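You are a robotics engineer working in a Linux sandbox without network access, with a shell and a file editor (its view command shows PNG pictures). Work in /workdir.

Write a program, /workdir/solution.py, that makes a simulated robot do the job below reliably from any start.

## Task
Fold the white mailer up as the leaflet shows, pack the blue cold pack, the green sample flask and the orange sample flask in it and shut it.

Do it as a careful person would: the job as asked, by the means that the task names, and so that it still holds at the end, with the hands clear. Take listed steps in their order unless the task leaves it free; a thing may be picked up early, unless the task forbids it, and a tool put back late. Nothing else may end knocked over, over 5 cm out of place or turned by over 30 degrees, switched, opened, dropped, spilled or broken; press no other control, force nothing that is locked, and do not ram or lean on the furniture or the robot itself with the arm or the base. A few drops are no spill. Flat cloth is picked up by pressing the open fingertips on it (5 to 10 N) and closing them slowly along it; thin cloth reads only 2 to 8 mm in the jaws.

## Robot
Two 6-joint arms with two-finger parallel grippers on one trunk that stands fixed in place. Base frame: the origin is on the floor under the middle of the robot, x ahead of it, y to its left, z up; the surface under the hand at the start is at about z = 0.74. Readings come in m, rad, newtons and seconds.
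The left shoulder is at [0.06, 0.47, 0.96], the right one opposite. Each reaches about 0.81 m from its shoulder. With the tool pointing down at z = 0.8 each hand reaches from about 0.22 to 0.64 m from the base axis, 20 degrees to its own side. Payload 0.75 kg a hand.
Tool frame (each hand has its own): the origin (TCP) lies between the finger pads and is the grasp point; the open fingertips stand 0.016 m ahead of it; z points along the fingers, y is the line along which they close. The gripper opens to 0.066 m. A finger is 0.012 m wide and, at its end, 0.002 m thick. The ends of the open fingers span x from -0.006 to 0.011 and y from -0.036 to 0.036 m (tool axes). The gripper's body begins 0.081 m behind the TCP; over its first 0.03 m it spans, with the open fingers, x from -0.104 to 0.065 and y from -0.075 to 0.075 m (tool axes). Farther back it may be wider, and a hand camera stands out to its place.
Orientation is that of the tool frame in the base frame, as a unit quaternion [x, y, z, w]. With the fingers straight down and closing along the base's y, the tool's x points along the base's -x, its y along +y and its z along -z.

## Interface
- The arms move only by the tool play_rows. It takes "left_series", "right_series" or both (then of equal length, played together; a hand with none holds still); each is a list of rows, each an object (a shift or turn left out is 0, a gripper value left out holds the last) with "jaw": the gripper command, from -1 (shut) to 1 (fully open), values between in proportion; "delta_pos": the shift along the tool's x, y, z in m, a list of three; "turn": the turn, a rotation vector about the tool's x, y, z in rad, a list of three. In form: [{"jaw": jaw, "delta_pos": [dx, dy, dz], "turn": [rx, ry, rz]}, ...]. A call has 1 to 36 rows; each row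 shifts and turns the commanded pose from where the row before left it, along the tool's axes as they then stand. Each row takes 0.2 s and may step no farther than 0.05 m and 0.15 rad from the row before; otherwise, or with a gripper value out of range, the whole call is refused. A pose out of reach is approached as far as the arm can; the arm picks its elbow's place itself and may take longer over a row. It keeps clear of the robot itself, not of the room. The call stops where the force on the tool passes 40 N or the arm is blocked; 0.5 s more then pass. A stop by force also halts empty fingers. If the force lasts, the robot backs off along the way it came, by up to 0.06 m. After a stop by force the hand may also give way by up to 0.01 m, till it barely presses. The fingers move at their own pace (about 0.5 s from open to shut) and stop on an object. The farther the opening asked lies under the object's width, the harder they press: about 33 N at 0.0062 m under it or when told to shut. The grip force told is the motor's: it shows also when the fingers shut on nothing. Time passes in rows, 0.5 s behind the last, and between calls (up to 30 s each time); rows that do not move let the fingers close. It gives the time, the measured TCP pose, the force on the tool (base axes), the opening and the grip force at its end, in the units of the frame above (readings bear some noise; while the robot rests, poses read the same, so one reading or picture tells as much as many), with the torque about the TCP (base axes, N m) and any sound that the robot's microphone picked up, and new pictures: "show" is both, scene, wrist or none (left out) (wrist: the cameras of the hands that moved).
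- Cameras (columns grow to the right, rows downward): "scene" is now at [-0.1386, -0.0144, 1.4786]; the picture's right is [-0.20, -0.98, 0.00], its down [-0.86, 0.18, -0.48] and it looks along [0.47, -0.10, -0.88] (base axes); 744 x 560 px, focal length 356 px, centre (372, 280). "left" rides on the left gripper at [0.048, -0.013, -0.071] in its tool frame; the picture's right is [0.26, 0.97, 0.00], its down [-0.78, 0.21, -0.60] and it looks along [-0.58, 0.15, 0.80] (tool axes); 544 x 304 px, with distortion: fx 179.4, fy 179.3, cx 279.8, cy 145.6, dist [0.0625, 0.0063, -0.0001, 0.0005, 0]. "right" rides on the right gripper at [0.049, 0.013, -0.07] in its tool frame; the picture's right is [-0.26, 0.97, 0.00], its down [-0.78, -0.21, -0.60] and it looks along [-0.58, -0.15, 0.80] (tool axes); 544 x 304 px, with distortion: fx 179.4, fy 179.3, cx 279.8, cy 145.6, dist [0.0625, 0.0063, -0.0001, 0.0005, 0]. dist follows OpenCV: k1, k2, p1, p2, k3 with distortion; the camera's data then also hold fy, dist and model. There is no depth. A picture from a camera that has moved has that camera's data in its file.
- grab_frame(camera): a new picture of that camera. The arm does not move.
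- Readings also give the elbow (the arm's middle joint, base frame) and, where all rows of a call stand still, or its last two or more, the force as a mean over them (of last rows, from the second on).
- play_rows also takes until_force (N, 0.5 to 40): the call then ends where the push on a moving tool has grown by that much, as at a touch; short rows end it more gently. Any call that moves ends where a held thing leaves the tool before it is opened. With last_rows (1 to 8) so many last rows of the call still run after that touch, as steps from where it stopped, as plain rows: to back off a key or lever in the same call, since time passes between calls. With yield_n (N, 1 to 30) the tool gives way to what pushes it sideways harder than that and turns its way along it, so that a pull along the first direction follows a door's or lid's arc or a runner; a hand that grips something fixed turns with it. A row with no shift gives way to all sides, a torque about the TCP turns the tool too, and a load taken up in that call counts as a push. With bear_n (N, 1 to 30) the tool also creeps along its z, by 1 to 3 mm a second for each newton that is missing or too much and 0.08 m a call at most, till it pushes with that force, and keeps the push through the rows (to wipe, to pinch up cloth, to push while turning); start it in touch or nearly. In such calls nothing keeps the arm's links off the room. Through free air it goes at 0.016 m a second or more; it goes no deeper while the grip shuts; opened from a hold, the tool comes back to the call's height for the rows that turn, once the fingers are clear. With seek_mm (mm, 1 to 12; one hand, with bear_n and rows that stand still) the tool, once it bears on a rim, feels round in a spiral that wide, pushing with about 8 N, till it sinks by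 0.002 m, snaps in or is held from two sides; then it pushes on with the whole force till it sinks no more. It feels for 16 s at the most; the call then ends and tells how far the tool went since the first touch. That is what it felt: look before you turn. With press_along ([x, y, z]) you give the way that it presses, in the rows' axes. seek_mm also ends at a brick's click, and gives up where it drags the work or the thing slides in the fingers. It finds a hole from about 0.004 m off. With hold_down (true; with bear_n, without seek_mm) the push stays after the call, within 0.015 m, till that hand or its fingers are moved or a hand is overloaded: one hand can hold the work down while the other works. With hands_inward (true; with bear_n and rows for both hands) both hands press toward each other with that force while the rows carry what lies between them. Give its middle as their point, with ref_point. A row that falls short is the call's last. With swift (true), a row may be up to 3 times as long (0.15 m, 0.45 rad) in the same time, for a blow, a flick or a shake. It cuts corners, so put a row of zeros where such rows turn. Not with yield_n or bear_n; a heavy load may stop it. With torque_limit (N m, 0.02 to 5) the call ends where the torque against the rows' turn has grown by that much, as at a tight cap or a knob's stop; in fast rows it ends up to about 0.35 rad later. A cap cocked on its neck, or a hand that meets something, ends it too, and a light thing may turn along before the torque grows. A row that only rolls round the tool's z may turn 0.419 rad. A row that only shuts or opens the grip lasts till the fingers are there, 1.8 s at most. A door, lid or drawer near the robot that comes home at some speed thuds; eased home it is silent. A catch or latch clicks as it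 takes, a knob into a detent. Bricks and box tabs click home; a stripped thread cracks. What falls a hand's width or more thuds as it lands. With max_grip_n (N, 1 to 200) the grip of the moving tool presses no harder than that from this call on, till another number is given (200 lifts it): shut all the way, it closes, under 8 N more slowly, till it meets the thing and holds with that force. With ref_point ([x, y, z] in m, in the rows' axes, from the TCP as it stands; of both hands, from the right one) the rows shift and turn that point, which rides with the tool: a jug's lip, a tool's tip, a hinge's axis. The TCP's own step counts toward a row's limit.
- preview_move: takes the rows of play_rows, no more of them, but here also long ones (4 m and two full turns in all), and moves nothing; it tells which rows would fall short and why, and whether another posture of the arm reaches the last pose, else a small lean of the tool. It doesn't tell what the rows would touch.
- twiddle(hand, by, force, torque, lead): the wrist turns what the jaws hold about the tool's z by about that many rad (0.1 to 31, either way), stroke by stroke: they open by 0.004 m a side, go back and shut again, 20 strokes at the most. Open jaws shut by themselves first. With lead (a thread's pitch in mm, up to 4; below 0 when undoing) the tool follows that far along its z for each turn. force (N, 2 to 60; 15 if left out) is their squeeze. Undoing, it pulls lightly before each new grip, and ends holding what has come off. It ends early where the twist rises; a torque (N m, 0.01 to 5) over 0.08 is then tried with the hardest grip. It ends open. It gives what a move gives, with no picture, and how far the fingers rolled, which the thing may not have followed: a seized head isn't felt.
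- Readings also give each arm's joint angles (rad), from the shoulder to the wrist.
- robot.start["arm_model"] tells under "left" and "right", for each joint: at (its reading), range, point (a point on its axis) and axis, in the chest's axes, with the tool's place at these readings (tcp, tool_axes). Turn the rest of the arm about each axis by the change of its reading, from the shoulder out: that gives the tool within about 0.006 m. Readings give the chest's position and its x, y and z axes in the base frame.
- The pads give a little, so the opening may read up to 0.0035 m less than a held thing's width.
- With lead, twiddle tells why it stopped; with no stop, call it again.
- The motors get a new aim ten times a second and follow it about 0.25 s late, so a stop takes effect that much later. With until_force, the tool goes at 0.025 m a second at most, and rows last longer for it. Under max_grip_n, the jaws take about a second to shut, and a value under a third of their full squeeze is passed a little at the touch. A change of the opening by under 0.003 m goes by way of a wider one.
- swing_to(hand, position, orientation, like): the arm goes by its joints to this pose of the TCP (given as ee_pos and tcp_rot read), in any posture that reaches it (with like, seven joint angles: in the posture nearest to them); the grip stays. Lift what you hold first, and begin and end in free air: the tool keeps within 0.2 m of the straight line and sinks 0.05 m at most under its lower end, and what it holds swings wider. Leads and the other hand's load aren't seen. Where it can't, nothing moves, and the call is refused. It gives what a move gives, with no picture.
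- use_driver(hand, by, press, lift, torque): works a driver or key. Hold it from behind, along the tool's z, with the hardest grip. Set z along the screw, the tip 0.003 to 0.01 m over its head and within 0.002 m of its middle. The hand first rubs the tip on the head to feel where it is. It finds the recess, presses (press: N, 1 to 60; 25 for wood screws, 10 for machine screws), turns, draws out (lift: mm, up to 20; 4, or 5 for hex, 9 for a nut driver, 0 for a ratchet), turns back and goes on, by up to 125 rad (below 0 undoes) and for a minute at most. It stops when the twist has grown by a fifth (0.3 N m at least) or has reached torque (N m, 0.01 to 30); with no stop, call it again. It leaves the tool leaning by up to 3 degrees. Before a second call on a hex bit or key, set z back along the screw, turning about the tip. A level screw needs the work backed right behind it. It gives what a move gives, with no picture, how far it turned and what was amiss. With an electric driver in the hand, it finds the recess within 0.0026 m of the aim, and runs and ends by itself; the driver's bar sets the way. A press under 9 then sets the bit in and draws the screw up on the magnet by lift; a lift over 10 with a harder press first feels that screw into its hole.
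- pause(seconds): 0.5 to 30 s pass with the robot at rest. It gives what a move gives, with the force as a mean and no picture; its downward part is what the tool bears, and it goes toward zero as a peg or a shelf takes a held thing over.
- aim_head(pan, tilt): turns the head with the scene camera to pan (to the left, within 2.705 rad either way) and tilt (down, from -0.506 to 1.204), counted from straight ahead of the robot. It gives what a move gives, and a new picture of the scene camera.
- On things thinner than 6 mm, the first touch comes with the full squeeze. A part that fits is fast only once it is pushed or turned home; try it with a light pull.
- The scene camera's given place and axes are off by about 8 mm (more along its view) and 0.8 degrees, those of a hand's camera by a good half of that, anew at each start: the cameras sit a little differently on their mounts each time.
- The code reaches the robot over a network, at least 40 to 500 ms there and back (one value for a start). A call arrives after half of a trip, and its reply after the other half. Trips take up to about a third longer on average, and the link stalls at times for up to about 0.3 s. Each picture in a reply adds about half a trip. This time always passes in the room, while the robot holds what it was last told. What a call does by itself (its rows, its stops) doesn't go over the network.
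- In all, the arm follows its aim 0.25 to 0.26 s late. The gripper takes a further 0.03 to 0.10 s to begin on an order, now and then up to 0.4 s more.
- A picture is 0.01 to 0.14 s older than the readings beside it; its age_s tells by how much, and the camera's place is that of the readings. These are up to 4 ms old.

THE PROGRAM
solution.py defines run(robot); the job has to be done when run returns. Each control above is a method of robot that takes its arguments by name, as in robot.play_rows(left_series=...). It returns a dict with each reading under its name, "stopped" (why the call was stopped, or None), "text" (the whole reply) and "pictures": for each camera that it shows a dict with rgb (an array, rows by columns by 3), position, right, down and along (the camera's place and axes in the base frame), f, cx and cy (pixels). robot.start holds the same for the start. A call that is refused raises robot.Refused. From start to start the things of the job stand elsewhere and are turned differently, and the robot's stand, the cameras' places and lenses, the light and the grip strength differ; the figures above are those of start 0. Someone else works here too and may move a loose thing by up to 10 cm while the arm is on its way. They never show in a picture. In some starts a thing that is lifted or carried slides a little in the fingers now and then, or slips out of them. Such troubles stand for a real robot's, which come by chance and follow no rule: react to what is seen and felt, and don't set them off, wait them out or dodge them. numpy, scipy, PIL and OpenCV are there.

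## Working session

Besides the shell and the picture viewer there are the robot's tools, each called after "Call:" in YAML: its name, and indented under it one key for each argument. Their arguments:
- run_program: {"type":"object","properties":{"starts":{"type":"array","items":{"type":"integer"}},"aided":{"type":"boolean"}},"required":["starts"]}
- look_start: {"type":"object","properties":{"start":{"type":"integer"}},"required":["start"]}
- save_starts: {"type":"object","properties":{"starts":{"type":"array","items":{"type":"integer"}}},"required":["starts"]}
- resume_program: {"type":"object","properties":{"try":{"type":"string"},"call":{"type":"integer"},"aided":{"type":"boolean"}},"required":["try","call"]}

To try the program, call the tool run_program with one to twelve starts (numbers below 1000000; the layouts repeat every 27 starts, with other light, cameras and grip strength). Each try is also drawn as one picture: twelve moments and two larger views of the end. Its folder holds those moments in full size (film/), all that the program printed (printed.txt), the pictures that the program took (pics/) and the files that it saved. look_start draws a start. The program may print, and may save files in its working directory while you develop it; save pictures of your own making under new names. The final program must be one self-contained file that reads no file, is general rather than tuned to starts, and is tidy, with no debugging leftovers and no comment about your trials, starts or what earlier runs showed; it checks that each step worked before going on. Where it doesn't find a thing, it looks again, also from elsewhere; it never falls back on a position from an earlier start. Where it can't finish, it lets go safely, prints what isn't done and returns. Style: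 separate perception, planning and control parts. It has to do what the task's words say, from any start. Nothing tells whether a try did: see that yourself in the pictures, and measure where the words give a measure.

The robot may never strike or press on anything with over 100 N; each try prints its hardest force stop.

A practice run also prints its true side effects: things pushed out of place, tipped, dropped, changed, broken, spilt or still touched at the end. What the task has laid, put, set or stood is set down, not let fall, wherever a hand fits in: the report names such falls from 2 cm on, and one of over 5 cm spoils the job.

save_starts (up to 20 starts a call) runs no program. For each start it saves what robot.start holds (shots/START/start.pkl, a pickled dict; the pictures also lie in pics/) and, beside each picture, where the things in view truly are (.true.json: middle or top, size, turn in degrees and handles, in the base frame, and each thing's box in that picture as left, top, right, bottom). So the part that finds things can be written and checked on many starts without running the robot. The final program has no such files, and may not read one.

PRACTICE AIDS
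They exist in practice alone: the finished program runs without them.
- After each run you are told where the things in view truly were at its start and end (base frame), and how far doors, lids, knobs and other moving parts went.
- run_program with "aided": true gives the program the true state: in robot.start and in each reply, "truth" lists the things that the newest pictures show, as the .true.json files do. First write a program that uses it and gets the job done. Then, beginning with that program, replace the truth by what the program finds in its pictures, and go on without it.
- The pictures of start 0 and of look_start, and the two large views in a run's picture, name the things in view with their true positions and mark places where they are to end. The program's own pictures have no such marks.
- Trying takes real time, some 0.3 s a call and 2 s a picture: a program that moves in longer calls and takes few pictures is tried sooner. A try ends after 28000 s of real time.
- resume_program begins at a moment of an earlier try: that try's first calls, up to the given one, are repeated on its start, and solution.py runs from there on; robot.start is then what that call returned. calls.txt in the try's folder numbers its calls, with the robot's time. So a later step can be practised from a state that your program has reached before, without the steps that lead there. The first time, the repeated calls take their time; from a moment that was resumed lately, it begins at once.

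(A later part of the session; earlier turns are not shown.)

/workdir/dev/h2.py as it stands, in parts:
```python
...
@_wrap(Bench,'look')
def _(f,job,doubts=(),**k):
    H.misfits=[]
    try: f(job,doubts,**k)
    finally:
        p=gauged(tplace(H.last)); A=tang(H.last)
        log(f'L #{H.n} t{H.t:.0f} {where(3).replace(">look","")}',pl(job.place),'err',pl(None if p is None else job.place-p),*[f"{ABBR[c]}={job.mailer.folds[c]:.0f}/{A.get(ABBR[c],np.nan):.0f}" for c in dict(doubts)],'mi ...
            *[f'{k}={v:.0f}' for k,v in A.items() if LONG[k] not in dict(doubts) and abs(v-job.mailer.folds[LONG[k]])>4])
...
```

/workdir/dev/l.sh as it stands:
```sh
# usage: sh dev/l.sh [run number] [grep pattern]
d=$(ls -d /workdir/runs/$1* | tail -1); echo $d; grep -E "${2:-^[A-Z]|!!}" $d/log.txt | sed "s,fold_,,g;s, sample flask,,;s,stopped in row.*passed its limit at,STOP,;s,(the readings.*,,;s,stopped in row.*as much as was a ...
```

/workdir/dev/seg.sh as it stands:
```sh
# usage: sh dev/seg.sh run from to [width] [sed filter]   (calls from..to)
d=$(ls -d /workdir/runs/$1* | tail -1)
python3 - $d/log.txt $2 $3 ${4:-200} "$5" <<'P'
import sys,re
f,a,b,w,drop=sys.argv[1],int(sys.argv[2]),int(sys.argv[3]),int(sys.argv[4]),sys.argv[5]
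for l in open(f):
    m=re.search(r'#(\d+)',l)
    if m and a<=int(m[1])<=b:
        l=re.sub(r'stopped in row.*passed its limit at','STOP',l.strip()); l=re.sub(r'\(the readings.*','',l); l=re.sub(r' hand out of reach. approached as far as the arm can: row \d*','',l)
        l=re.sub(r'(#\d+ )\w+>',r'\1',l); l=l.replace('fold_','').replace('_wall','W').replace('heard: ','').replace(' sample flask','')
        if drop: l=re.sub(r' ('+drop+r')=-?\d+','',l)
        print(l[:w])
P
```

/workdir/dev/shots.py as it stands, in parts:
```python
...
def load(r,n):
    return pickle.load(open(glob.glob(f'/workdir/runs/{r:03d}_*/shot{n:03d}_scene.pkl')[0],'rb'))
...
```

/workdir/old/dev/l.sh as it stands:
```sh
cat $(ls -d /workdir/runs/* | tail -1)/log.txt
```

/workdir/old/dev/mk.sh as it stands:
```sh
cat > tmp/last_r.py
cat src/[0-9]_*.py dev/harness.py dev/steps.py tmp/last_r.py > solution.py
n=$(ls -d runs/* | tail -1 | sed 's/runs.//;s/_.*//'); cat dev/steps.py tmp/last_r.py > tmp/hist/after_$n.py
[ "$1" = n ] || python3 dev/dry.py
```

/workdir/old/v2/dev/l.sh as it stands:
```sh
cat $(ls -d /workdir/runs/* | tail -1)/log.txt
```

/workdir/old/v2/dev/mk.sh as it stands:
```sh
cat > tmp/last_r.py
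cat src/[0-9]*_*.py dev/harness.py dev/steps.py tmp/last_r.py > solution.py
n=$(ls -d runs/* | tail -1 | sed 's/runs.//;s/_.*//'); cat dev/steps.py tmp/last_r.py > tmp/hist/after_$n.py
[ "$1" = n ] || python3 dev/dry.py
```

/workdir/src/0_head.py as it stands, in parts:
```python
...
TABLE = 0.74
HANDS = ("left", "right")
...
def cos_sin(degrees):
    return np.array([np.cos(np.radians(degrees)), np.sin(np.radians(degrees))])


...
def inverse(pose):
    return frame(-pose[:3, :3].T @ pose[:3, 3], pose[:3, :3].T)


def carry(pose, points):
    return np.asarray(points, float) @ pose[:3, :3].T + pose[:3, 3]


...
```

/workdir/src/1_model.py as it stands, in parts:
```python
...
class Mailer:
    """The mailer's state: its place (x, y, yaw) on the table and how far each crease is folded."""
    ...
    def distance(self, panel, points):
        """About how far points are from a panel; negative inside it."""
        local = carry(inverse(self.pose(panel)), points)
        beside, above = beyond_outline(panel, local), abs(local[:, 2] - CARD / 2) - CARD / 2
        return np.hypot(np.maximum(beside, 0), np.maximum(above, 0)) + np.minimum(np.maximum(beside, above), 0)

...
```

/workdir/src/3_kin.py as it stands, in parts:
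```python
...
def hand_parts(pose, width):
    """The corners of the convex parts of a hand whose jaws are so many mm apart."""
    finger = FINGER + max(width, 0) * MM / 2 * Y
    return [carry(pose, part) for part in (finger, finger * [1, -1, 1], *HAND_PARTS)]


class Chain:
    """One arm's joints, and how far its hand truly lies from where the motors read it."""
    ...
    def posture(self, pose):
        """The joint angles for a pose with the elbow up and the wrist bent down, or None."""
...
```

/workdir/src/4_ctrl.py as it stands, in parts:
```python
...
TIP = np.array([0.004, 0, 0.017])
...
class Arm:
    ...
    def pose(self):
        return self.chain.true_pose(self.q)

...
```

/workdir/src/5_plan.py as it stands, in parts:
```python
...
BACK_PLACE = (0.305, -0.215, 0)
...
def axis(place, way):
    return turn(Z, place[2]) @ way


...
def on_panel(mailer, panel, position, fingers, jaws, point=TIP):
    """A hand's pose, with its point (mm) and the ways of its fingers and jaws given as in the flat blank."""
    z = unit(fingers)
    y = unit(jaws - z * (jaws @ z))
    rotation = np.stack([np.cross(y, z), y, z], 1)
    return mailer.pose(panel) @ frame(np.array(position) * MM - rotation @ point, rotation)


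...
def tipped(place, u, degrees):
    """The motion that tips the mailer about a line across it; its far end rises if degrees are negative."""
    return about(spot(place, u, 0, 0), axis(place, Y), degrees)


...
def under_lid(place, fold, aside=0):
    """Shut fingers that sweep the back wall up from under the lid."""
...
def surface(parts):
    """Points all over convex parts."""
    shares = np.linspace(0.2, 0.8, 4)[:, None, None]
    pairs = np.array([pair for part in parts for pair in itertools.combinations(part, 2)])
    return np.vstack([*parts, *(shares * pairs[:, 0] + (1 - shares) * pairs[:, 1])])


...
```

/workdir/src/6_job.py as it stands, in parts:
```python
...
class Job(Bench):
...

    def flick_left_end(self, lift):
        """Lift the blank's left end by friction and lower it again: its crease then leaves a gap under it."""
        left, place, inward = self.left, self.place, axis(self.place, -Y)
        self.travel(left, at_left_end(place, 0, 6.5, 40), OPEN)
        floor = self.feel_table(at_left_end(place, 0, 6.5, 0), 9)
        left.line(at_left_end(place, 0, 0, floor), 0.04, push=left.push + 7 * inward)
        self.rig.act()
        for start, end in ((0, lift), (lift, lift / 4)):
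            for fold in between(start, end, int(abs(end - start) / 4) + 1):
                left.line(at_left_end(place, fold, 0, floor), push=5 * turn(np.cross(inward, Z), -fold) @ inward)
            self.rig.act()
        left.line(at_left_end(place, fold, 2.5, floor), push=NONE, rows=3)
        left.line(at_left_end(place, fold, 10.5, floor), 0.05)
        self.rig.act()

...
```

Call:
run_program:
  starts: [0,1,2,5]
  aided: true

```text
start 0: the program ran to its end; ended at 198 s after 124 calls; force stops 0; side effects: sample box front is still touched; picture: runs/101_start0/film.png
truly, at the start (base frame, m): white mailer middle [0.268, -0.193, 0.741], turned -103.0 degrees; blue cold pack middle [0.342, 0.099, 0.748], turned -10.0 degrees; white mailer inside top [0.272, -0.194, 0.743], turned -103.0 degrees; green sample flask middle [0.441, 0.019, 0.749], turned -83.0 degrees; orange sample flask middle [0.483, -0.438, 0.749], turned -77.0 degrees; white mailer right lid wing middle [0.431, -0.343, 0.741], turned to 0.0 degrees (shut 90.0, open 0.0); white mailer left wall top middle [0.306, -0.026, 0.741], turned to 0.0 degrees (shut 90.0, open 0.0); white mailer left inner wall middle [0.314, 0.014, 0.741], turned to 0.0 degrees (shut 90.0, open 0.0); white mailer right back ear middle [0.336, -0.328, 0.741], turned to 0.0 degrees (shut 90.0, open 0.0); white mailer left outer wall middle [0.297, -0.066, 0.741], turned to -0.0 degrees (shut 90.0, open 0.0); white mailer left front ear middle [0.201, -0.059, 0.741], turned to -0.0 degrees (shut 90.0, open 0.0); white mailer lid middle [0.455, -0.235, 0.741], turned to -0.0 degrees (shut 90.0, open 0.0); white mailer left back ear middle [0.386, -0.101, 0.741], turned to 0.0 degrees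 (shut 90.0, open 0.0); white mailer back wall middle [0.362, -0.215, 0.741], turned to -0.0 degrees (shut 90.0, open 0.0); white mailer tuck flap middle [0.544, -0.255, 0.741], turned to -0.0 degrees (shut 90.0, open 0.0); white mailer right outer wall middle [0.24, -0.321, 0.741], turned to -0.0 degrees (shut 90.0, open 0.0)
truly, at the end (base frame, m): white mailer middle [0.351, -0.178, 0.745], turned -92.0 degrees; blue cold pack middle [0.416, 0.113, 0.748], turned -10.0 degrees; white mailer inside top [0.355, -0.179, 0.746], turned -92.0 degrees; green sample flask middle [0.521, 0.05, 0.749], turned -83.0 degrees; orange sample flask middle [0.474, -0.459, 0.749], turned -78.0 degrees; white mailer right front ear middle [0.289, -0.293, 0.785], turned to 0.4 degrees (shut 90.0, open 0.0); white mailer front wall middle [0.292, -0.177, 0.786], turned to 86.7 degrees (shut 90.0, open 0.0); white mailer left inner wall middle [0.358, 0.031, 0.757], turned to 19.8 degrees (shut 90.0, open 0.0); white mailer right outer wall middle [0.347, -0.309, 0.745], turned to 0.5 degrees (shut 90.0, open 0.0); white mailer left wall top middle [0.356, -0.007, 0.745], turned to -0.1 degrees (shut 90.0, open 0.0); white mailer back wall middle [0.415, -0.181, 0.779], turned to 85.8 degrees (shut 90.0, open 0.0); white mailer left outer wall middle [0.355, -0.048, 0.745], turned to -0.3 degrees (shut 90.0, open 0.0); white mailer right back ear middle [0.422, -0.295, 0.776], turned to -25.0 degrees (shut 90.0, open 0.0); white mailer left front ear middle [0.295, -0.06, 0.785], turned to -1.3 degrees (shut 90.0, open 0.0); white mailer left back ear middle [0.429, -0.067, 0.776], turned to -24.8 degrees (shut 90.0, open 0.0); white mailer left lid wing middle [0.438, -0.071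, 0.871], turned to 0.1 degrees (shut 90.0, open 0.0)
truly, parts that move: white mailer right lid wing turns from 90 (shut) to 0 (open) degrees: 0 at the start, -6.4 to 10 on the way, -0.8 at the end; white mailer left wall top turns from 90 (shut) to 0 (open) degrees: 0 at the start, -0.3 to 14.2 on the way, -0.1 at the end; white mailer left inner wall turns from 90 (shut) to 0 (open) degrees: 0 at the start, -0.3 to 40 on the way, 19.8 at the end; white mailer right back ear turns from 90 (shut) to 0 (open) degrees: 0 at the start, -70 to 0.3 on the way, -25 at the end; white mailer left outer wall turns from 90 (shut) to 0 (open) degrees: -0 at the start, -0.4 to 9 on the way, -0.3 at the end; white mailer left front ear turns from 90 (shut) to 0 (open) degrees: -0 at the start, -2.4 to 6.6 on the way, -1.3 at the end; white mailer lid turns from 90 (shut) to 0 (open) degrees: -0 at the start, -23.8 to 11.2 on the way, -6.4 at the end; white mailer left back ear turns from 90 (shut) to 0 (open) degrees: 0 at the start, -70 to 1 on the way, -24.8 at the end

start 1: the program ran to its end; ended at 188 s after 111 calls; force stops 0; side effects: sample box front is still touched; picture: runs/101_start1/film.png
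truly, at the start (base frame, m): white mailer middle [0.264, -0.191, 0.741], turned -86.0 degrees; blue cold pack middle [0.332, 0.104, 0.748], turned 13.0 degrees; white mailer inside top [0.268, -0.191, 0.743], turned -86.0 degrees; green sample flask middle [0.582, 0.0, 0.749], turned -74.0 degrees; orange sample flask middle [0.471, -0.399, 0.749], turned -113.0 degrees; white mailer left inner wall middle [0.248, 0.02, 0.741], turned to 0.0 degrees (shut 90.0, open 0.0); white mailer left back ear middle [0.35, -0.068, 0.741], turned to 0.0 degrees (shut 90.0, open 0.0); white mailer left wall top middle [0.251, -0.02, 0.741], turned to 0.0 degrees (shut 90.0, open 0.0); white mailer left outer wall middle [0.254, -0.06, 0.741], turned to -0.0 degrees (shut 90.0, open 0.0); white mailer left lid wing middle [0.446, -0.067, 0.741], turned to 0.0 degrees (shut 90.0, open 0.0); white mailer right back ear middle [0.368, -0.3, 0.741], turned to 0.0 degrees (shut 90.0, open 0.0); white mailer right lid wing middle [0.463, -0.286, 0.741], turned to 0.0 degrees (shut 90.0, open 0.0); white mailer right outer wall middle [0.274, -0.322, 0.741], turned to -0.0 degrees (shut 90.0, open 0.0); white mailer right wall top middle [0.277, -0.362, 0.741], turned to 0.0 degrees (shut 90.0, open 0.0); white mailer back wall middle [0.36, -0.184, 0.741], turned to -0.0 degrees (shut 90.0, open 0.0); yellow cream spout middle [0.291, 0.262, 0.76], turned -55.0 degrees
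truly, at the end (base frame, m): white mailer middle [0.351, -0.179, 0.743], turned -92.0 degrees; blue cold pack middle [0.415, 0.116, 0.748], turned 14.0 degrees; white mailer inside top [0.355, -0.179, 0.745], turned -92.0 degrees; green sample flask middle [0.582, 0.0, 0.749], turned -74.0 degrees; orange sample flask middle [0.474, -0.455, 0.749], turned -114.0 degrees; white mailer right front ear middle [0.289, -0.293, 0.781], turned to 0.4 degrees (shut 90.0, open 0.0); white mailer front wall middle [0.293, -0.177, 0.782], turned to 89.6 degrees (shut 90.0, open 0.0); white mailer left inner wall middle [0.358, 0.031, 0.756], turned to 20.2 degrees (shut 90.0, open 0.0); white mailer right outer wall middle [0.347, -0.31, 0.744], turned to 0.4 degrees (shut 90.0, open 0.0); white mailer left wall top middle [0.356, -0.007, 0.743], turned to 0.0 degrees (shut 90.0, open 0.0); white mailer right wall top middle [0.346, -0.35, 0.744], turned to -0.1 degrees (shut 90.0, open 0.0); white mailer back wall middle [0.413, -0.18, 0.779], turned to 86.2 degrees (shut 90.0, open 0.0); white mailer right back ear middle [0.421, -0.295, 0.777], turned to -25.2 degrees (shut 90.0, open 0.0); white mailer left outer wall middle [0.355, -0.048, 0.743], turned to 0.3 degrees (shut 90.0, open 0.0); white mailer left front ear middle [0.296, -0.06, 0.78], turned to -1.3 degrees (shut 90.0, open 0.0); white mailer left back ear middle [0.428, -0.067, 0.776], turned to -25.3 degrees (shut 90.0, open 0.0)
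truly, parts that move: white mailer left inner wall turns from 90 (shut) to 0 (open) degrees: 0 at the start, 0 to 40.4 on the way, 20.2 at the end; white mailer left back ear turns from 90 (shut) to 0 (open) degrees: 0 at the start, -70.5 to 1.1 on the way, -25.3 at the end; white mailer left wall top turns from 90 (shut) to 0 (open) degrees: 0 at the start, 0 to 14.2 on the way, 0 at the end; white mailer left outer wall turns from 90 (shut) to 0 (open) degrees: -0 at the start, -0.4 to 7.7 on the way, 0.3 at the end; white mailer left lid wing turns from 90 (shut) to 0 (open) degrees: 0 at the start, 0 to 0 on the way, 0 at the end; white mailer right back ear turns from 90 (shut) to 0 (open) degrees: 0 at the start, -70.5 to 0.1 on the way, -25.2 at the end; white mailer right lid wing turns from 90 (shut) to 0 (open) degrees: 0 at the start, -4.3 to 9.4 on the way, 0.4 at the end; white mailer right outer wall turns from 90 (shut) to 0 (open) degrees: -0 at the start, -0 to 1.3 on the way, 0.4 at the end

start 2: the program ran to its end; ended at 210 s after 125 calls; force stops 0; side effects: sample box front is still touched; picture: runs/101_start2/film.png
truly, at the start (base frame, m): white mailer middle [0.281, -0.218, 0.741], turned -87.0 degrees; blue cold pack middle [0.355, 0.085, 0.748], turned -21.0 degrees; white mailer inside top [0.285, -0.218, 0.743], turned -87.0 degrees; green sample flask middle [0.485, 0.019, 0.749], turned -100.0 degrees; orange sample flask middle [0.426, -0.479, 0.749], turned -119.0 degrees; white mailer left inner wall middle [0.27, -0.006, 0.741], turned to 0.0 degrees (shut 90.0, open 0.0); white mailer left wall top middle [0.272, -0.046, 0.741], turned to 0.0 degrees (shut 90.0, open 0.0); white mailer left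 back ear middle [0.37, -0.096, 0.741], turned to 0.0 degrees (shut 90.0, open 0.0); white mailer right back ear middle [0.382, -0.329, 0.741], turned to 0.0 degrees (shut 90.0, open 0.0); white mailer left outer wall middle [0.274, -0.087, 0.741], turned to -0.0 degrees (shut 90.0, open 0.0); white mailer right wall top middle [0.29, -0.389, 0.741], turned to 0.0 degrees (shut 90.0, open 0.0); white mailer right outer wall middle [0.288, -0.349, 0.741], turned to -0.0 degrees (shut 90.0, open 0.0); white mailer right inner wall middle [0.293, -0.43, 0.741], turned to 0.0 degrees (shut 90.0, open 0.0); white mailer right lid wing middle [0.478, -0.317, 0.741], turned to 0.0 degrees (shut 90.0, open 0.0); white mailer left lid wing middle [0.466, -0.098, 0.741], turned to 0.0 degrees (shut 90.0, open 0.0); white mailer back wall middle [0.378, -0.213, 0.741], turned to -0.0 degrees (shut 90.0, open 0.0)
truly, at the end (base frame, m): white mailer middle [0.348, -0.182, 0.745], turned -92.0 degrees; blue cold pack middle [0.413, 0.111, 0.748], turned -21.0 degrees; white mailer inside top [0.352, -0.182, 0.747], turned -92.0 degrees; green sample flask middle [0.485, 0.019, 0.749], turned -100.0 degrees; orange sample flask middle [0.426, -0.479, 0.749], turned -119.0 degrees; white mailer right front ear middle [0.284, -0.296, 0.784], turned to 0.5 degrees (shut 90.0, open 0.0); white mailer front wall middle [0.289, -0.18, 0.786], turned to 85.9 degrees (shut 90.0, open 0.0); white mailer left inner wall middle [0.357, 0.028, 0.76], turned to 16.9 degrees (shut 90.0, open 0.0); white mailer right outer wall middle [0.343, -0.312, 0.745], turned to 1.1 degrees (shut 90.0, open 0.0); white mailer left wall top middle [0.354, -0.01, 0.746], turned to 4.7 degrees (shut 90.0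, open 0.0); white mailer right wall top middle [0.342, -0.353, 0.746], turned to -0.2 degrees (shut 90.0, open 0.0); white mailer back wall middle [0.412, -0.184, 0.779], turned to 85.8 degrees (shut 90.0, open 0.0); white mailer left outer wall middle [0.353, -0.051, 0.746], turned to -0.3 degrees (shut 90.0, open 0.0); white mailer right back ear middle [0.418, -0.298, 0.776], turned to -24.6 degrees (shut 90.0, open 0.0); white mailer left front ear middle [0.292, -0.063, 0.785], turned to -1.0 degrees (shut 90.0, open 0.0); white mailer left back ear middle [0.427, -0.071, 0.777], turned to -24.5 degrees (shut 90.0, open 0.0)
truly, parts that move: white mailer left inner wall turns from 90 (shut) to 0 (open) degrees: 0 at the start, -0.1 to 34.9 on the way, 16.9 at the end; white mailer left wall top turns from 90 (shut) to 0 (open) degrees: 0 at the start, -0.2 to 17 on the way, 4.7 at the end; white mailer left back ear turns from 90 (shut) to 0 (open) degrees: 0 at the start, -69.2 to 2.8 on the way, -24.5 at the end; white mailer right back ear turns from 90 (shut) to 0 (open) degrees: 0 at the start, -69.2 to 0 on the way, -24.6 at the end; white mailer left outer wall turns from 90 (shut) to 0 (open) degrees: -0 at the start, -0.3 to 10 on the way, -0.3 at the end; white mailer right wall top turns from 90 (shut) to 0 (open) degrees: 0 at the start, -0.2 to 0 on the way, -0.2 at the end; white mailer right outer wall turns from 90 (shut) to 0 (open) degrees: -0 at the start, -0.5 to 1.2 on the way, 1.1 at the end; white mailer right inner wall turns from 90 (shut) to 0 (open) degrees: 0 at the start, -0.2 to 0 on the way, -0.2 at the end

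start 5: the program ran to its end; ended at 302 s after 158 calls; force stops 0; side effects: sample box front is still touched; picture: runs/101_start5/film.png
truly, at the start (base frame, m): white mailer middle [0.253, -0.186, 0.741], turned -78.0 degrees; blue cold pack middle [0.399, 0.07, 0.748], turned -16.0 degrees; white mailer inside top [0.257, -0.185, 0.743], turned -78.0 degrees; green sample flask middle [0.589, 0.01, 0.749], turned -73.0 degrees; orange sample flask middle [0.437, -0.397, 0.749], turned -132.0 degrees; white mailer left back ear middle [0.321, -0.052, 0.741], turned to 0.0 degrees (shut 90.0, open 0.0); white mailer left wall top middle [0.216, -0.019, 0.741], turned to 0.0 degrees (shut 90.0, open 0.0); white mailer left outer wall middle [0.225, -0.058, 0.741], turned to -0.0 degrees (shut 90.0, open 0.0); white mailer left inner wall middle [0.207, 0.021, 0.741], turned to 0.0 degrees (shut 90.0, open 0.0); white mailer left lid wing middle [0.416, -0.038, 0.741], turned to 0.0 degrees (shut 90.0, open 0.0); white mailer back wall middle [0.348, -0.165, 0.741], turned to -0.0 degrees (shut 90.0, open 0.0); white mailer right back ear middle [0.371, -0.279, 0.741], turned to 0.0 degrees (shut 90.0, open 0.0); white mailer right outer wall middle [0.282, -0.314, 0.741], turned to -0.0 degrees (shut 90.0, open 0.0); white mailer lid middle [0.44, -0.145, 0.741], turned to -0.0 degrees (shut 90.0, open 0.0); white mailer right wall top middle [0.29, -0.354, 0.741], turned to 0.0 degrees (shut 90.0, open 0.0); white mailer right inner wall middle [0.299, -0.393, 0.741], turned to 0.0 degrees (shut 90.0, open 0.0)
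truly, at the end (base frame, m): white mailer middle [0.36, -0.181, 0.742], turned -91.0 degrees; blue cold pack middle [0.413, 0.115, 0.748], turned -16.0 degrees; white mailer inside top [0.364, -0.181, 0.743], turned -91.0 degrees; green sample flask middle [0.589, 0.01, 0.749], turned -73.0 degrees; orange sample flask middle [0.473, -0.454, 0.749], turned -132.0 degrees; white mailer right front ear middle [0.298, -0.296, 0.778], turned to 0.8 degrees (shut 90.0, open 0.0); white mailer front wall middle [0.301, -0.179, 0.779], turned to 90.0 degrees (shut 90.0, open 0.0); white mailer left inner wall middle [0.364, 0.029, 0.756], turned to 21.8 degrees (shut 90.0, open 0.0); white mailer right outer wall middle [0.357, -0.312, 0.742], turned to 0.2 degrees (shut 90.0, open 0.0); white mailer left wall top middle [0.363, -0.009, 0.742], turned to 0.3 degrees (shut 90.0, open 0.0); white mailer back wall middle [0.419, -0.182, 0.779], turned to 89.2 degrees (shut 90.0, open 0.0); white mailer right wall top middle [0.356, -0.352, 0.742], turned to -0.0 degrees (shut 90.0, open 0.0); white mailer right lid wing middle [0.407, -0.288, 0.875], turned to 30.9 degrees (shut 90.0, open 0.0); white mailer right back ear middle [0.431, -0.294, 0.778], turned to -34.0 degrees (shut 90.0, open 0.0); white mailer left outer wall middle [0.363, -0.05, 0.742], turned to 0.3 degrees (shut 90.0, open 0.0); white mailer left front ear middle [0.304, -0.063, 0.778], turned to 1.1 degrees (shut 90.0, open 0.0)
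truly, parts that move: white mailer left back ear turns from 90 (shut) to 0 (open) degrees: 0 at the start, -71.8 to 2.4 on the way, -31.3 at the end; white mailer left wall top turns from 90 (shut) to 0 (open) degrees: 0 at the start, 0 to 14.1 on the way, 0.3 at the end; white mailer left outer wall turns from 90 (shut) to 0 (open) degrees: -0 at the start, -0.7 to 7.7 on the way, 0.3 at the end; white mailer left inner wall turns from 90 (shut) to 0 (open) degrees: 0 at the start, 0 to 42.7 on the way, 21.8 at the end; white mailer left lid wing turns from 90 (shut) to 0 (open) degrees: 0 at the start, 0 to 0.1 on the way, 0 at the end; white mailer back wall turns from 90 (shut) to 0 (open) degrees: -0 at the start, -0.6 to 160.8 on the way, 89.2 at the end; white mailer right back ear turns from 90 (shut) to 0 (open) degrees: 0 at the start, -71.8 to 1.1 on the way, -34 at the end; white mailer right outer wall turns from 90 (shut) to 0 (open) degrees: -0 at the start, -0.4 to 1.7 on the way, 0.2 at the end
```

```bash
cd /workdir; grep -A14 CRASH runs/101_start0/log.txt | tail -6 | cut -c1-200; for s in 0 1 2 5; do sh dev/l.sh 101_start$s '^T|STOP|!!' 150; done
```

```text
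    self.settle_front()
    ~~~~~~~~~~~~~~~~~^^
  File "solution.py", line 1775, in settle_front
    self.look({"front": 5, "back": 6, "left inner": 15}, slack)
    ~~~~~~~~~^^^^^^^^^^^^^^^^^^^^^^^^^^^^^^^^^^^^^^^^^^^^^^^^^^
  File "solution.py", line 2196, in <lambda>
/workdir/runs/101_start0
T CRASH Traceback (most recent call last):
TypeError: _() takes from 2 to 3 positional arguments but 4 were given
/workdir/runs/101_start1
 #101 front R5 [-96 -60 92] e[-25 -2 6] F[0 1 4] w65.9  !! right (row 3: the arm would meet the robot's body; short by 0.007 m and 0.0 rad)
T CRASH Traceback (most recent call last):
TypeError: _() takes from 2 to 3 positional arguments but 4 were given
/workdir/runs/101_start2
T #62 TROUBLE back>take_handle>pinch>check_grip: the left hand has no proper hold of the blank's end
T CRASH Traceback (most recent call last):
TypeError: _() takes from 2 to 3 positional arguments but 4 were given
/workdir/runs/101_start5
T #72 TROUBLE back>take_handle: the finger did not get under the blank's end
T #108 TROUBLE back: the back wall did not rise
T CRASH Traceback (most recent call last):
TypeError: _() takes from 2 to 3 positional arguments but 4 were given
```

```bash
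cd /workdir; sed -i 's/^def _(f,job,doubts=(),\*\*k):/def _(f,job,doubts=(),*a,**k):/; s/try: f(job,doubts,\*\*k)/try: f(job,doubts,*a,**k)/' dev/h2.py; sh dev/seg.sh 101_start5 62 72 150 | sed 's/flick_left_end/fl/;s/take_handle/th/';  sh dev/seg.sh 101_start5 100 108 190; sh dev/seg.sh 101_start2 52 62 150| sed 's/flick_left_end/fl/;s/take_handle/th/'
```

```text
#62 feel_table L1 [1 223 5] e[0 1 -1] F[2 -5 11] w65.6 (302 -213 4.6)
#63 fl L1 [-2 214 6] e[-2 -2 1] F[-4 18 12] w65.7 (303 -214 4.6)
#64 fl L4 [-14 204 37] e[-15 -10 0] F[-1 0 -5] w65.7 (303 -215 4.7)
#65 fl L3 [-13 202 19] e[-14 -15 6] F[-1 -2 2] w65.7 (303 -215 4.7)
#66 fl L4 [0 229 10] e[-1 1 -4] F[5 -12 -5] w65.7 (303 -215 4.7)
L #67 t130 back>th (303 -216 4.4) err (-0 -1 -0.4) mis 0.0 |
#68 feel_table L3 [0 229 20] e[-1 2 -1] F[5 -10 -5] w65.7 (303 -215 4.7)
#69 feel_table L2 [0 229 15] e[-1 2 0] F[-1 1 8] w65.2 (303 -215 4.7)
#70 th L2 [0 220 16] e[0 4 1] F[-5 14 14] w65.7 (303 -215 4.6)
#71 th L2 [0 219 28] e[-2 3 -3] F[5 -5 -6] w65.7 (304 -216 4.9) Lo=2 Lt=2
#72 th L2 [1 223 32] e[4 8 -4] F[0 6 5] w65.7 (307 -221 4.4) Lt=3 Li=3
T #72 TROUBLE back>th: the finger did not get under the blank's end
L #100 t186 back>slide_by_handle (309 -213 0.7) err (-1 -0 -0.3) Lo=6/5 Lt=11/14 Li=32/30 mis 0.0 |
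#101 travel R14 [277 -161 91] e[1 1 -1] F[-12 2 6] w0.0 (310 -213 1.0) Lo=5 Lt=13 Li=31
#102 back L3 [-11 202 76] e[0 0 -1] F[4 -8 -5] w2.0 (303 -212 1.0) tilt 15 Lo=7 Lt=11 Li=31
#103 back R5 [281 -48 46] e[-2 5 -6] F[15 0 -10] w0.0 (304 -211 0.9) tilt 15 Lo=8 Lt=11 Li=30
#104 back L3 [0 202 37] e[1 5 -4] F[-6 8 5] w2.0 (305 -207 -0.4) tilt 9 B=9 LFe=7 LBe=2 Lo=6 Lt=13 Li=39 lid=4 Rw=10
#105 back R6 [234 -55 145] e[2 -3 -5] F[13 -1 -8] w0.0 (305 -208 -0.1) tilt 9 B=27 LFe=5 Lo=6 Lt=12 Li=41 lid=12 Rw=3
#106 back R6 [142 -55 199] e[5 -8 2] F[11 -3 -5] w0.0 (305 -208 -0.4) tilt 7 B=50 LFe=6 Lo=6 Lt=9 Li=41 lid=10 Rw=17
#107 back R6 [56 -41 149] e[9 -7 3] F[-4 -5 8] w0.0 (304 -208 -0.2) B=31 Lt=9 Li=41 lid=16 Rw=66
L #108 t203 back (302 -208 -0.2) err (-2 -0 0.0) B=47/31 lid=2/16 mis 0.0 | Lo=-0 Li=41 Rw=66
T #108 TROUBLE back: the back wall did not rise
#52 fl L1 [-3 214 6] e[-2 -4 1] F[-5 23 13] w66.1 (300 -216 1.4)
#53 fl L4 [-5 211 32] e[-4 -5 -5] F[0 6 -5] w66.1 (301 -217 1.6) Lo=3 Lt=7 Li=7
#54 fl L3 [-13 201 18] e[-12 -18 5] F[1 -2 4] w66.1 (301 -217 1.6)
#55 fl L4 [0 229 10] e[1 0 -4] F[6 -12 -5] w66.1 (301 -217 1.6)
L #56 t99 back>th (300 -217 1.4) err (-0 -0 -0.2) mis 0.0 |
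#57 feel_table L3 [1 227 20] e[1 0 -1] F[6 -9 -5] w66.1 (301 -217 1.4)
#58 feel_table L2 [1 228 15] e[1 1 0] F[0 0 7] w65.2 (301 -217 1.4)
#59 th L2 [-1 217 16] e[-1 0 1] F[-4 14 8] w66.0 (301 -217 1.4)
#60 th L2 [0 219 27] e[0 2 -4] F[6 -4 -6] w66.0 (302 -218 1.6) Lo=2
#61 th L2 [-1 208 40] e[-1 -3 4] F[1 -2 3] w66.0 (302 -218 1.8)
#62 pinch L4 [-1 210 37] e[0 -1 1] F[-1 1 2] w0.1 (302 -218 1.6)
T #62 TROUBLE back>th>pinch>check_grip: the left hand has no proper hold of the blank's end
```

```bash
cd /workdir; sed -n '/^def block/,/^class Chain/p' src/3_kin.py; sed -n '/def posture/,/^$/p' src/3_kin.py; cat > dev/lib.py <<'E'
import sys,os,pickle,glob,json,numpy as np
exec(compile(''.join(open(f).read() for f in sorted(glob.glob('/workdir/src/[0-9]*_*.py'))),'all','exec'),globals())
np.set_printoptions(precision=2,suppress=True,linewidth=200)
def chains(n=13):
    S=pickle.load(open(f'/workdir/shots/{n}/start.pkl','rb')); return {h:Chain(S,h) for h in HANDS}
E
cat > tmp/t.py <<'E'
exec(open('/workdir/dev/lib.py').read())
ch=chains()['right']; body=surface(hand_parts(np.eye(4),0))
def ul(place,fold,slant,radius,v,inw):
    m=Mailer(place,{"back":fold}); jaws=m.pose("back")[:3,:3].T@axis(place,-X)
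    f=np.r_[0,cos_sin(slant)]; f=f*np.cos(np.radians(inw))-X*np.sin(np.radians(inw))
    return on_panel(m,"back",(59+radius,v,-6),f,jaws)
def states(pose):
    tip=carry(pose,TIP); out=[]
    for tilt,lid in ((0,6),(5,10),(9,12)):
        T=tipped(BACK_PLACE,-134,-tilt)
        def h(B): return carry(inverse(T@Mailer(BACK_PLACE,{'back':B,'lid':lid}).pose('lid')),tip)[2]+.006
        try: B=optimize.brentq(h,-25,130)
        except Exception: out.append(np.nan); continue
        m=Mailer(BACK_PLACE,{'back':B,'lid':lid}); out.append(m.distance('right wing',carry(inverse(T)@pose,body)).min()*1e3)
    return np.array(out)
for fold in (15,30,45,60,72,85,100):
    slant=np.interp(fold,(20,60,85,105),(-10,10,35,55)); r=np.interp(fold,(60,85,105),(225,190,130)); v=np.interp(fold,(60,120),(-50,-20))
    print(fold,'now',states(under_lid(BACK_PLACE,fold)).round(),ch.posture(under_lid(BACK_PLACE,fold)))
    for inw,rr in ((12,r),(22,r),(22,r+10),(32,r+10)):
        p=ul(BACK_PLACE,fold,slant,rr,v,inw); q=ch.posture(p); print('   ',inw,round(rr),states(p).round(),q,round((carry(p,body)[:,2].min()-TABLE)*1e3))
E
python3 tmp/t.py
```

```text
def block(xs, ys, depths):
    """The corners of a block in the tool's frame, given in mm and by depth behind the fingertips."""
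    return np.array([[x, y, 17 - depth] for x in xs for y in ys for depth in depths]) * MM


FINGER = np.vstack([block((-1, 9), (0, 2.4), [0]), block((-27, 27), (0, 28), [64, 89])])
HAND_PARTS = [block((-23, 23), (-75, 75), (89, 117)), block((40, 63), (-25, 25), (87, 107)),
              block((-120, -23), (-25, 25), (107, 152)), block((-32, 32), (-32, 32), (117, 240))]


def hand_parts(pose, width):
    """The corners of the convex parts of a hand whose jaws are so many mm apart."""
    finger = FINGER + max(width, 0) * MM / 2 * Y
    return [carry(pose, part) for part in (finger, finger * [1, -1, 1], *HAND_PARTS)]


class Chain:
    def posture(self, pose):
        """The joint angles for a pose with the elbow up and the wrist bent down, or None."""
        reach = pose[:3, 3] - 0.2 * pose[:3, 2] - self.shoulder
        heading = np.arctan2(reach[1], reach[0])
        guess = np.array([heading * self.axes[0][2], 0.4, 1.3, 0, 1.4, 0])
        rest = self.read_pose(guess)[:3, :3]
        roll = rest.T @ pose[:3, :3]
        sense = self.axes[5] @ self.tool[:3, 2]
        guess[5] = np.clip(sense * np.arctan2(roll[1, 0] - roll[0, 1], roll[0, 0] + roll[1, 1]), -2.9, 2.9)
        q, miss = self.joints(pose, guess)
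        roomy = min((q - self.limits[:, 0]).min(), (self.limits[:, 1] - q).min()) > 0.08
        return q if miss < 0.001 and roomy and q[2] > 0.25 and q[4] > 0.15 else None
15 now [10.  6.  2.] [-0.02  1.11  1.21  1.47  1.43 -2.33]
    12 225 [15. 11.  8.] None 13
    22 225 [31. 29. 27.] None 15
    22 235 [39. 37. 36.] None 18
    32 235 [39. 37. 38.] None 20
30 now [14.  7.  3.] [-0.02  0.97  1.39  1.53  1.5  -2.36]
    12 225 [26. 21. 18.] [-0.01  1.03  1.16  1.34  1.59 -2.18] 64
    22 225 [31. 26. 23.] [ 0.01  1.11  0.92  1.21  1.7  -2.01] 71
    22 235 [38. 32. 31.] [ 0.01  1.14  0.84  1.21  1.72 -1.97] 76
    32 235 [38. 33. 31.] None 82
45 now [17.  8.  4.] [-0.02  0.87  1.51  1.55  1.63 -2.38]
    12 225 [28. 19. 14.] [-0.01  0.87  1.35  1.36  1.65 -2.22] 106
    22 225 [31. 22. 17.] [ 0.01  0.9   1.19  1.21  1.7  -2.08] 117
    22 235 [37. 31. 25.] [ 0.01  0.91  1.14  1.22  1.71 -2.04] 124
    32 235 [38. 30. 28.] [ 0.04  0.96  0.95  1.09  1.8  -1.88] 134
60 now [19.  7.  4.] [-0.02  0.76  1.63  1.51  1.75 -2.4 ]
    12 225 [28. 18. 10.] [-0.01  0.72  1.52  1.33  1.71 -2.25] 142
    22 225 [31. 19. 14.] [ 0.02  0.71  1.43  1.18  1.7  -2.11] 155
    22 235 [37. 28. 19.] [ 0.02  0.71  1.39  1.19  1.72 -2.08] 163
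    32 235 [37. 30. 22.] [ 0.05  0.7   1.29  1.05  1.73 -1.93] 177
72 now [11.  5.  2.] [ 0.02  0.76  1.64  1.39  1.89 -2.45]
    12 208 [15.  9.  8.] [ 0.03  0.69  1.59  1.24  1.81 -2.29] 145
    22 208 [19. 10.  7.] [ 0.05  0.64  1.54  1.12  1.76 -2.15] 159
    22 218 [25. 16. 10.] [ 0.05  0.63  1.52  1.12  1.77 -2.12] 169
    32 218 [28. 18. 11.] [ 0.09  0.59  1.47  0.99  1.73 -1.96] 184
85 now [6. 6. 6.] [ 0.09  0.74  1.64  1.21  1.96 -2.48]
    12 190 [14. 14.  9.] [ 0.1   0.64  1.64  1.09  1.85 -2.28] 143
    22 190 [16. 13. 13.] [ 0.12  0.56  1.64  0.99  1.76 -2.11] 159
    22 200 [17. 13. 13.] [ 0.12  0.55  1.63  0.99  1.77 -2.09] 169
    32 200 [21. 16. 11.] [ 0.15  0.47  1.62  0.88  1.69 -1.92] 186
100 now [24. 23. 23.] [ 0.19  0.76  1.61  0.96  1.91 -2.38]
    12 145 [23. 23. 23.] [ 0.2   0.64  1.68  0.88  1.76 -2.14] 114
    22 145 [22. 23. 23.] [ 0.23  0.54  1.73  0.81  1.63 -1.97] 133
    22 155 [22. 23. 23.] [ 0.23  0.51  1.73  0.81  1.64 -1.95] 143
    32 155 [21. 22. 23.] [ 0.27  0.41  1.78  0.73  1.51 -1.79] 151
```

```bash
cd /workdir; ls; wc -l src/*.py; cat dev/mk.sh; ls runs | tail -8
```

```text
__pycache__
dev
old
pics
runs
shots
solution.py
src
start0
tmp
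   112 src/0_head.py
   168 src/1_model.py
   205 src/2a_percept.py
   196 src/2b_track.py
    99 src/3_kin.py
   252 src/4_ctrl.py
   365 src/5_plan.py
   719 src/6_job.py
  2116 total
# usage: sh dev/mk.sh "args of dev()"   |  sh dev/mk.sh final
cd /workdir
if [ "$1" = final ]; then cat src/[0-9]*_*.py > solution.py; else
cat src/[0-9]*_*.py dev/h2.py > solution.py; printf "def run(robot): dev(robot,$1)\n" >> solution.py; fi
n=$(ls -d runs/* | tail -1 | sed 's/runs.//;s/_.*//'); cp solution.py tmp/hist/sol_after_$n.py; python3 -m py_compile solution.py
100_start5
100_start7
100_start8
100_start9
101_start0
101_start1
101_start2
101_start5
```

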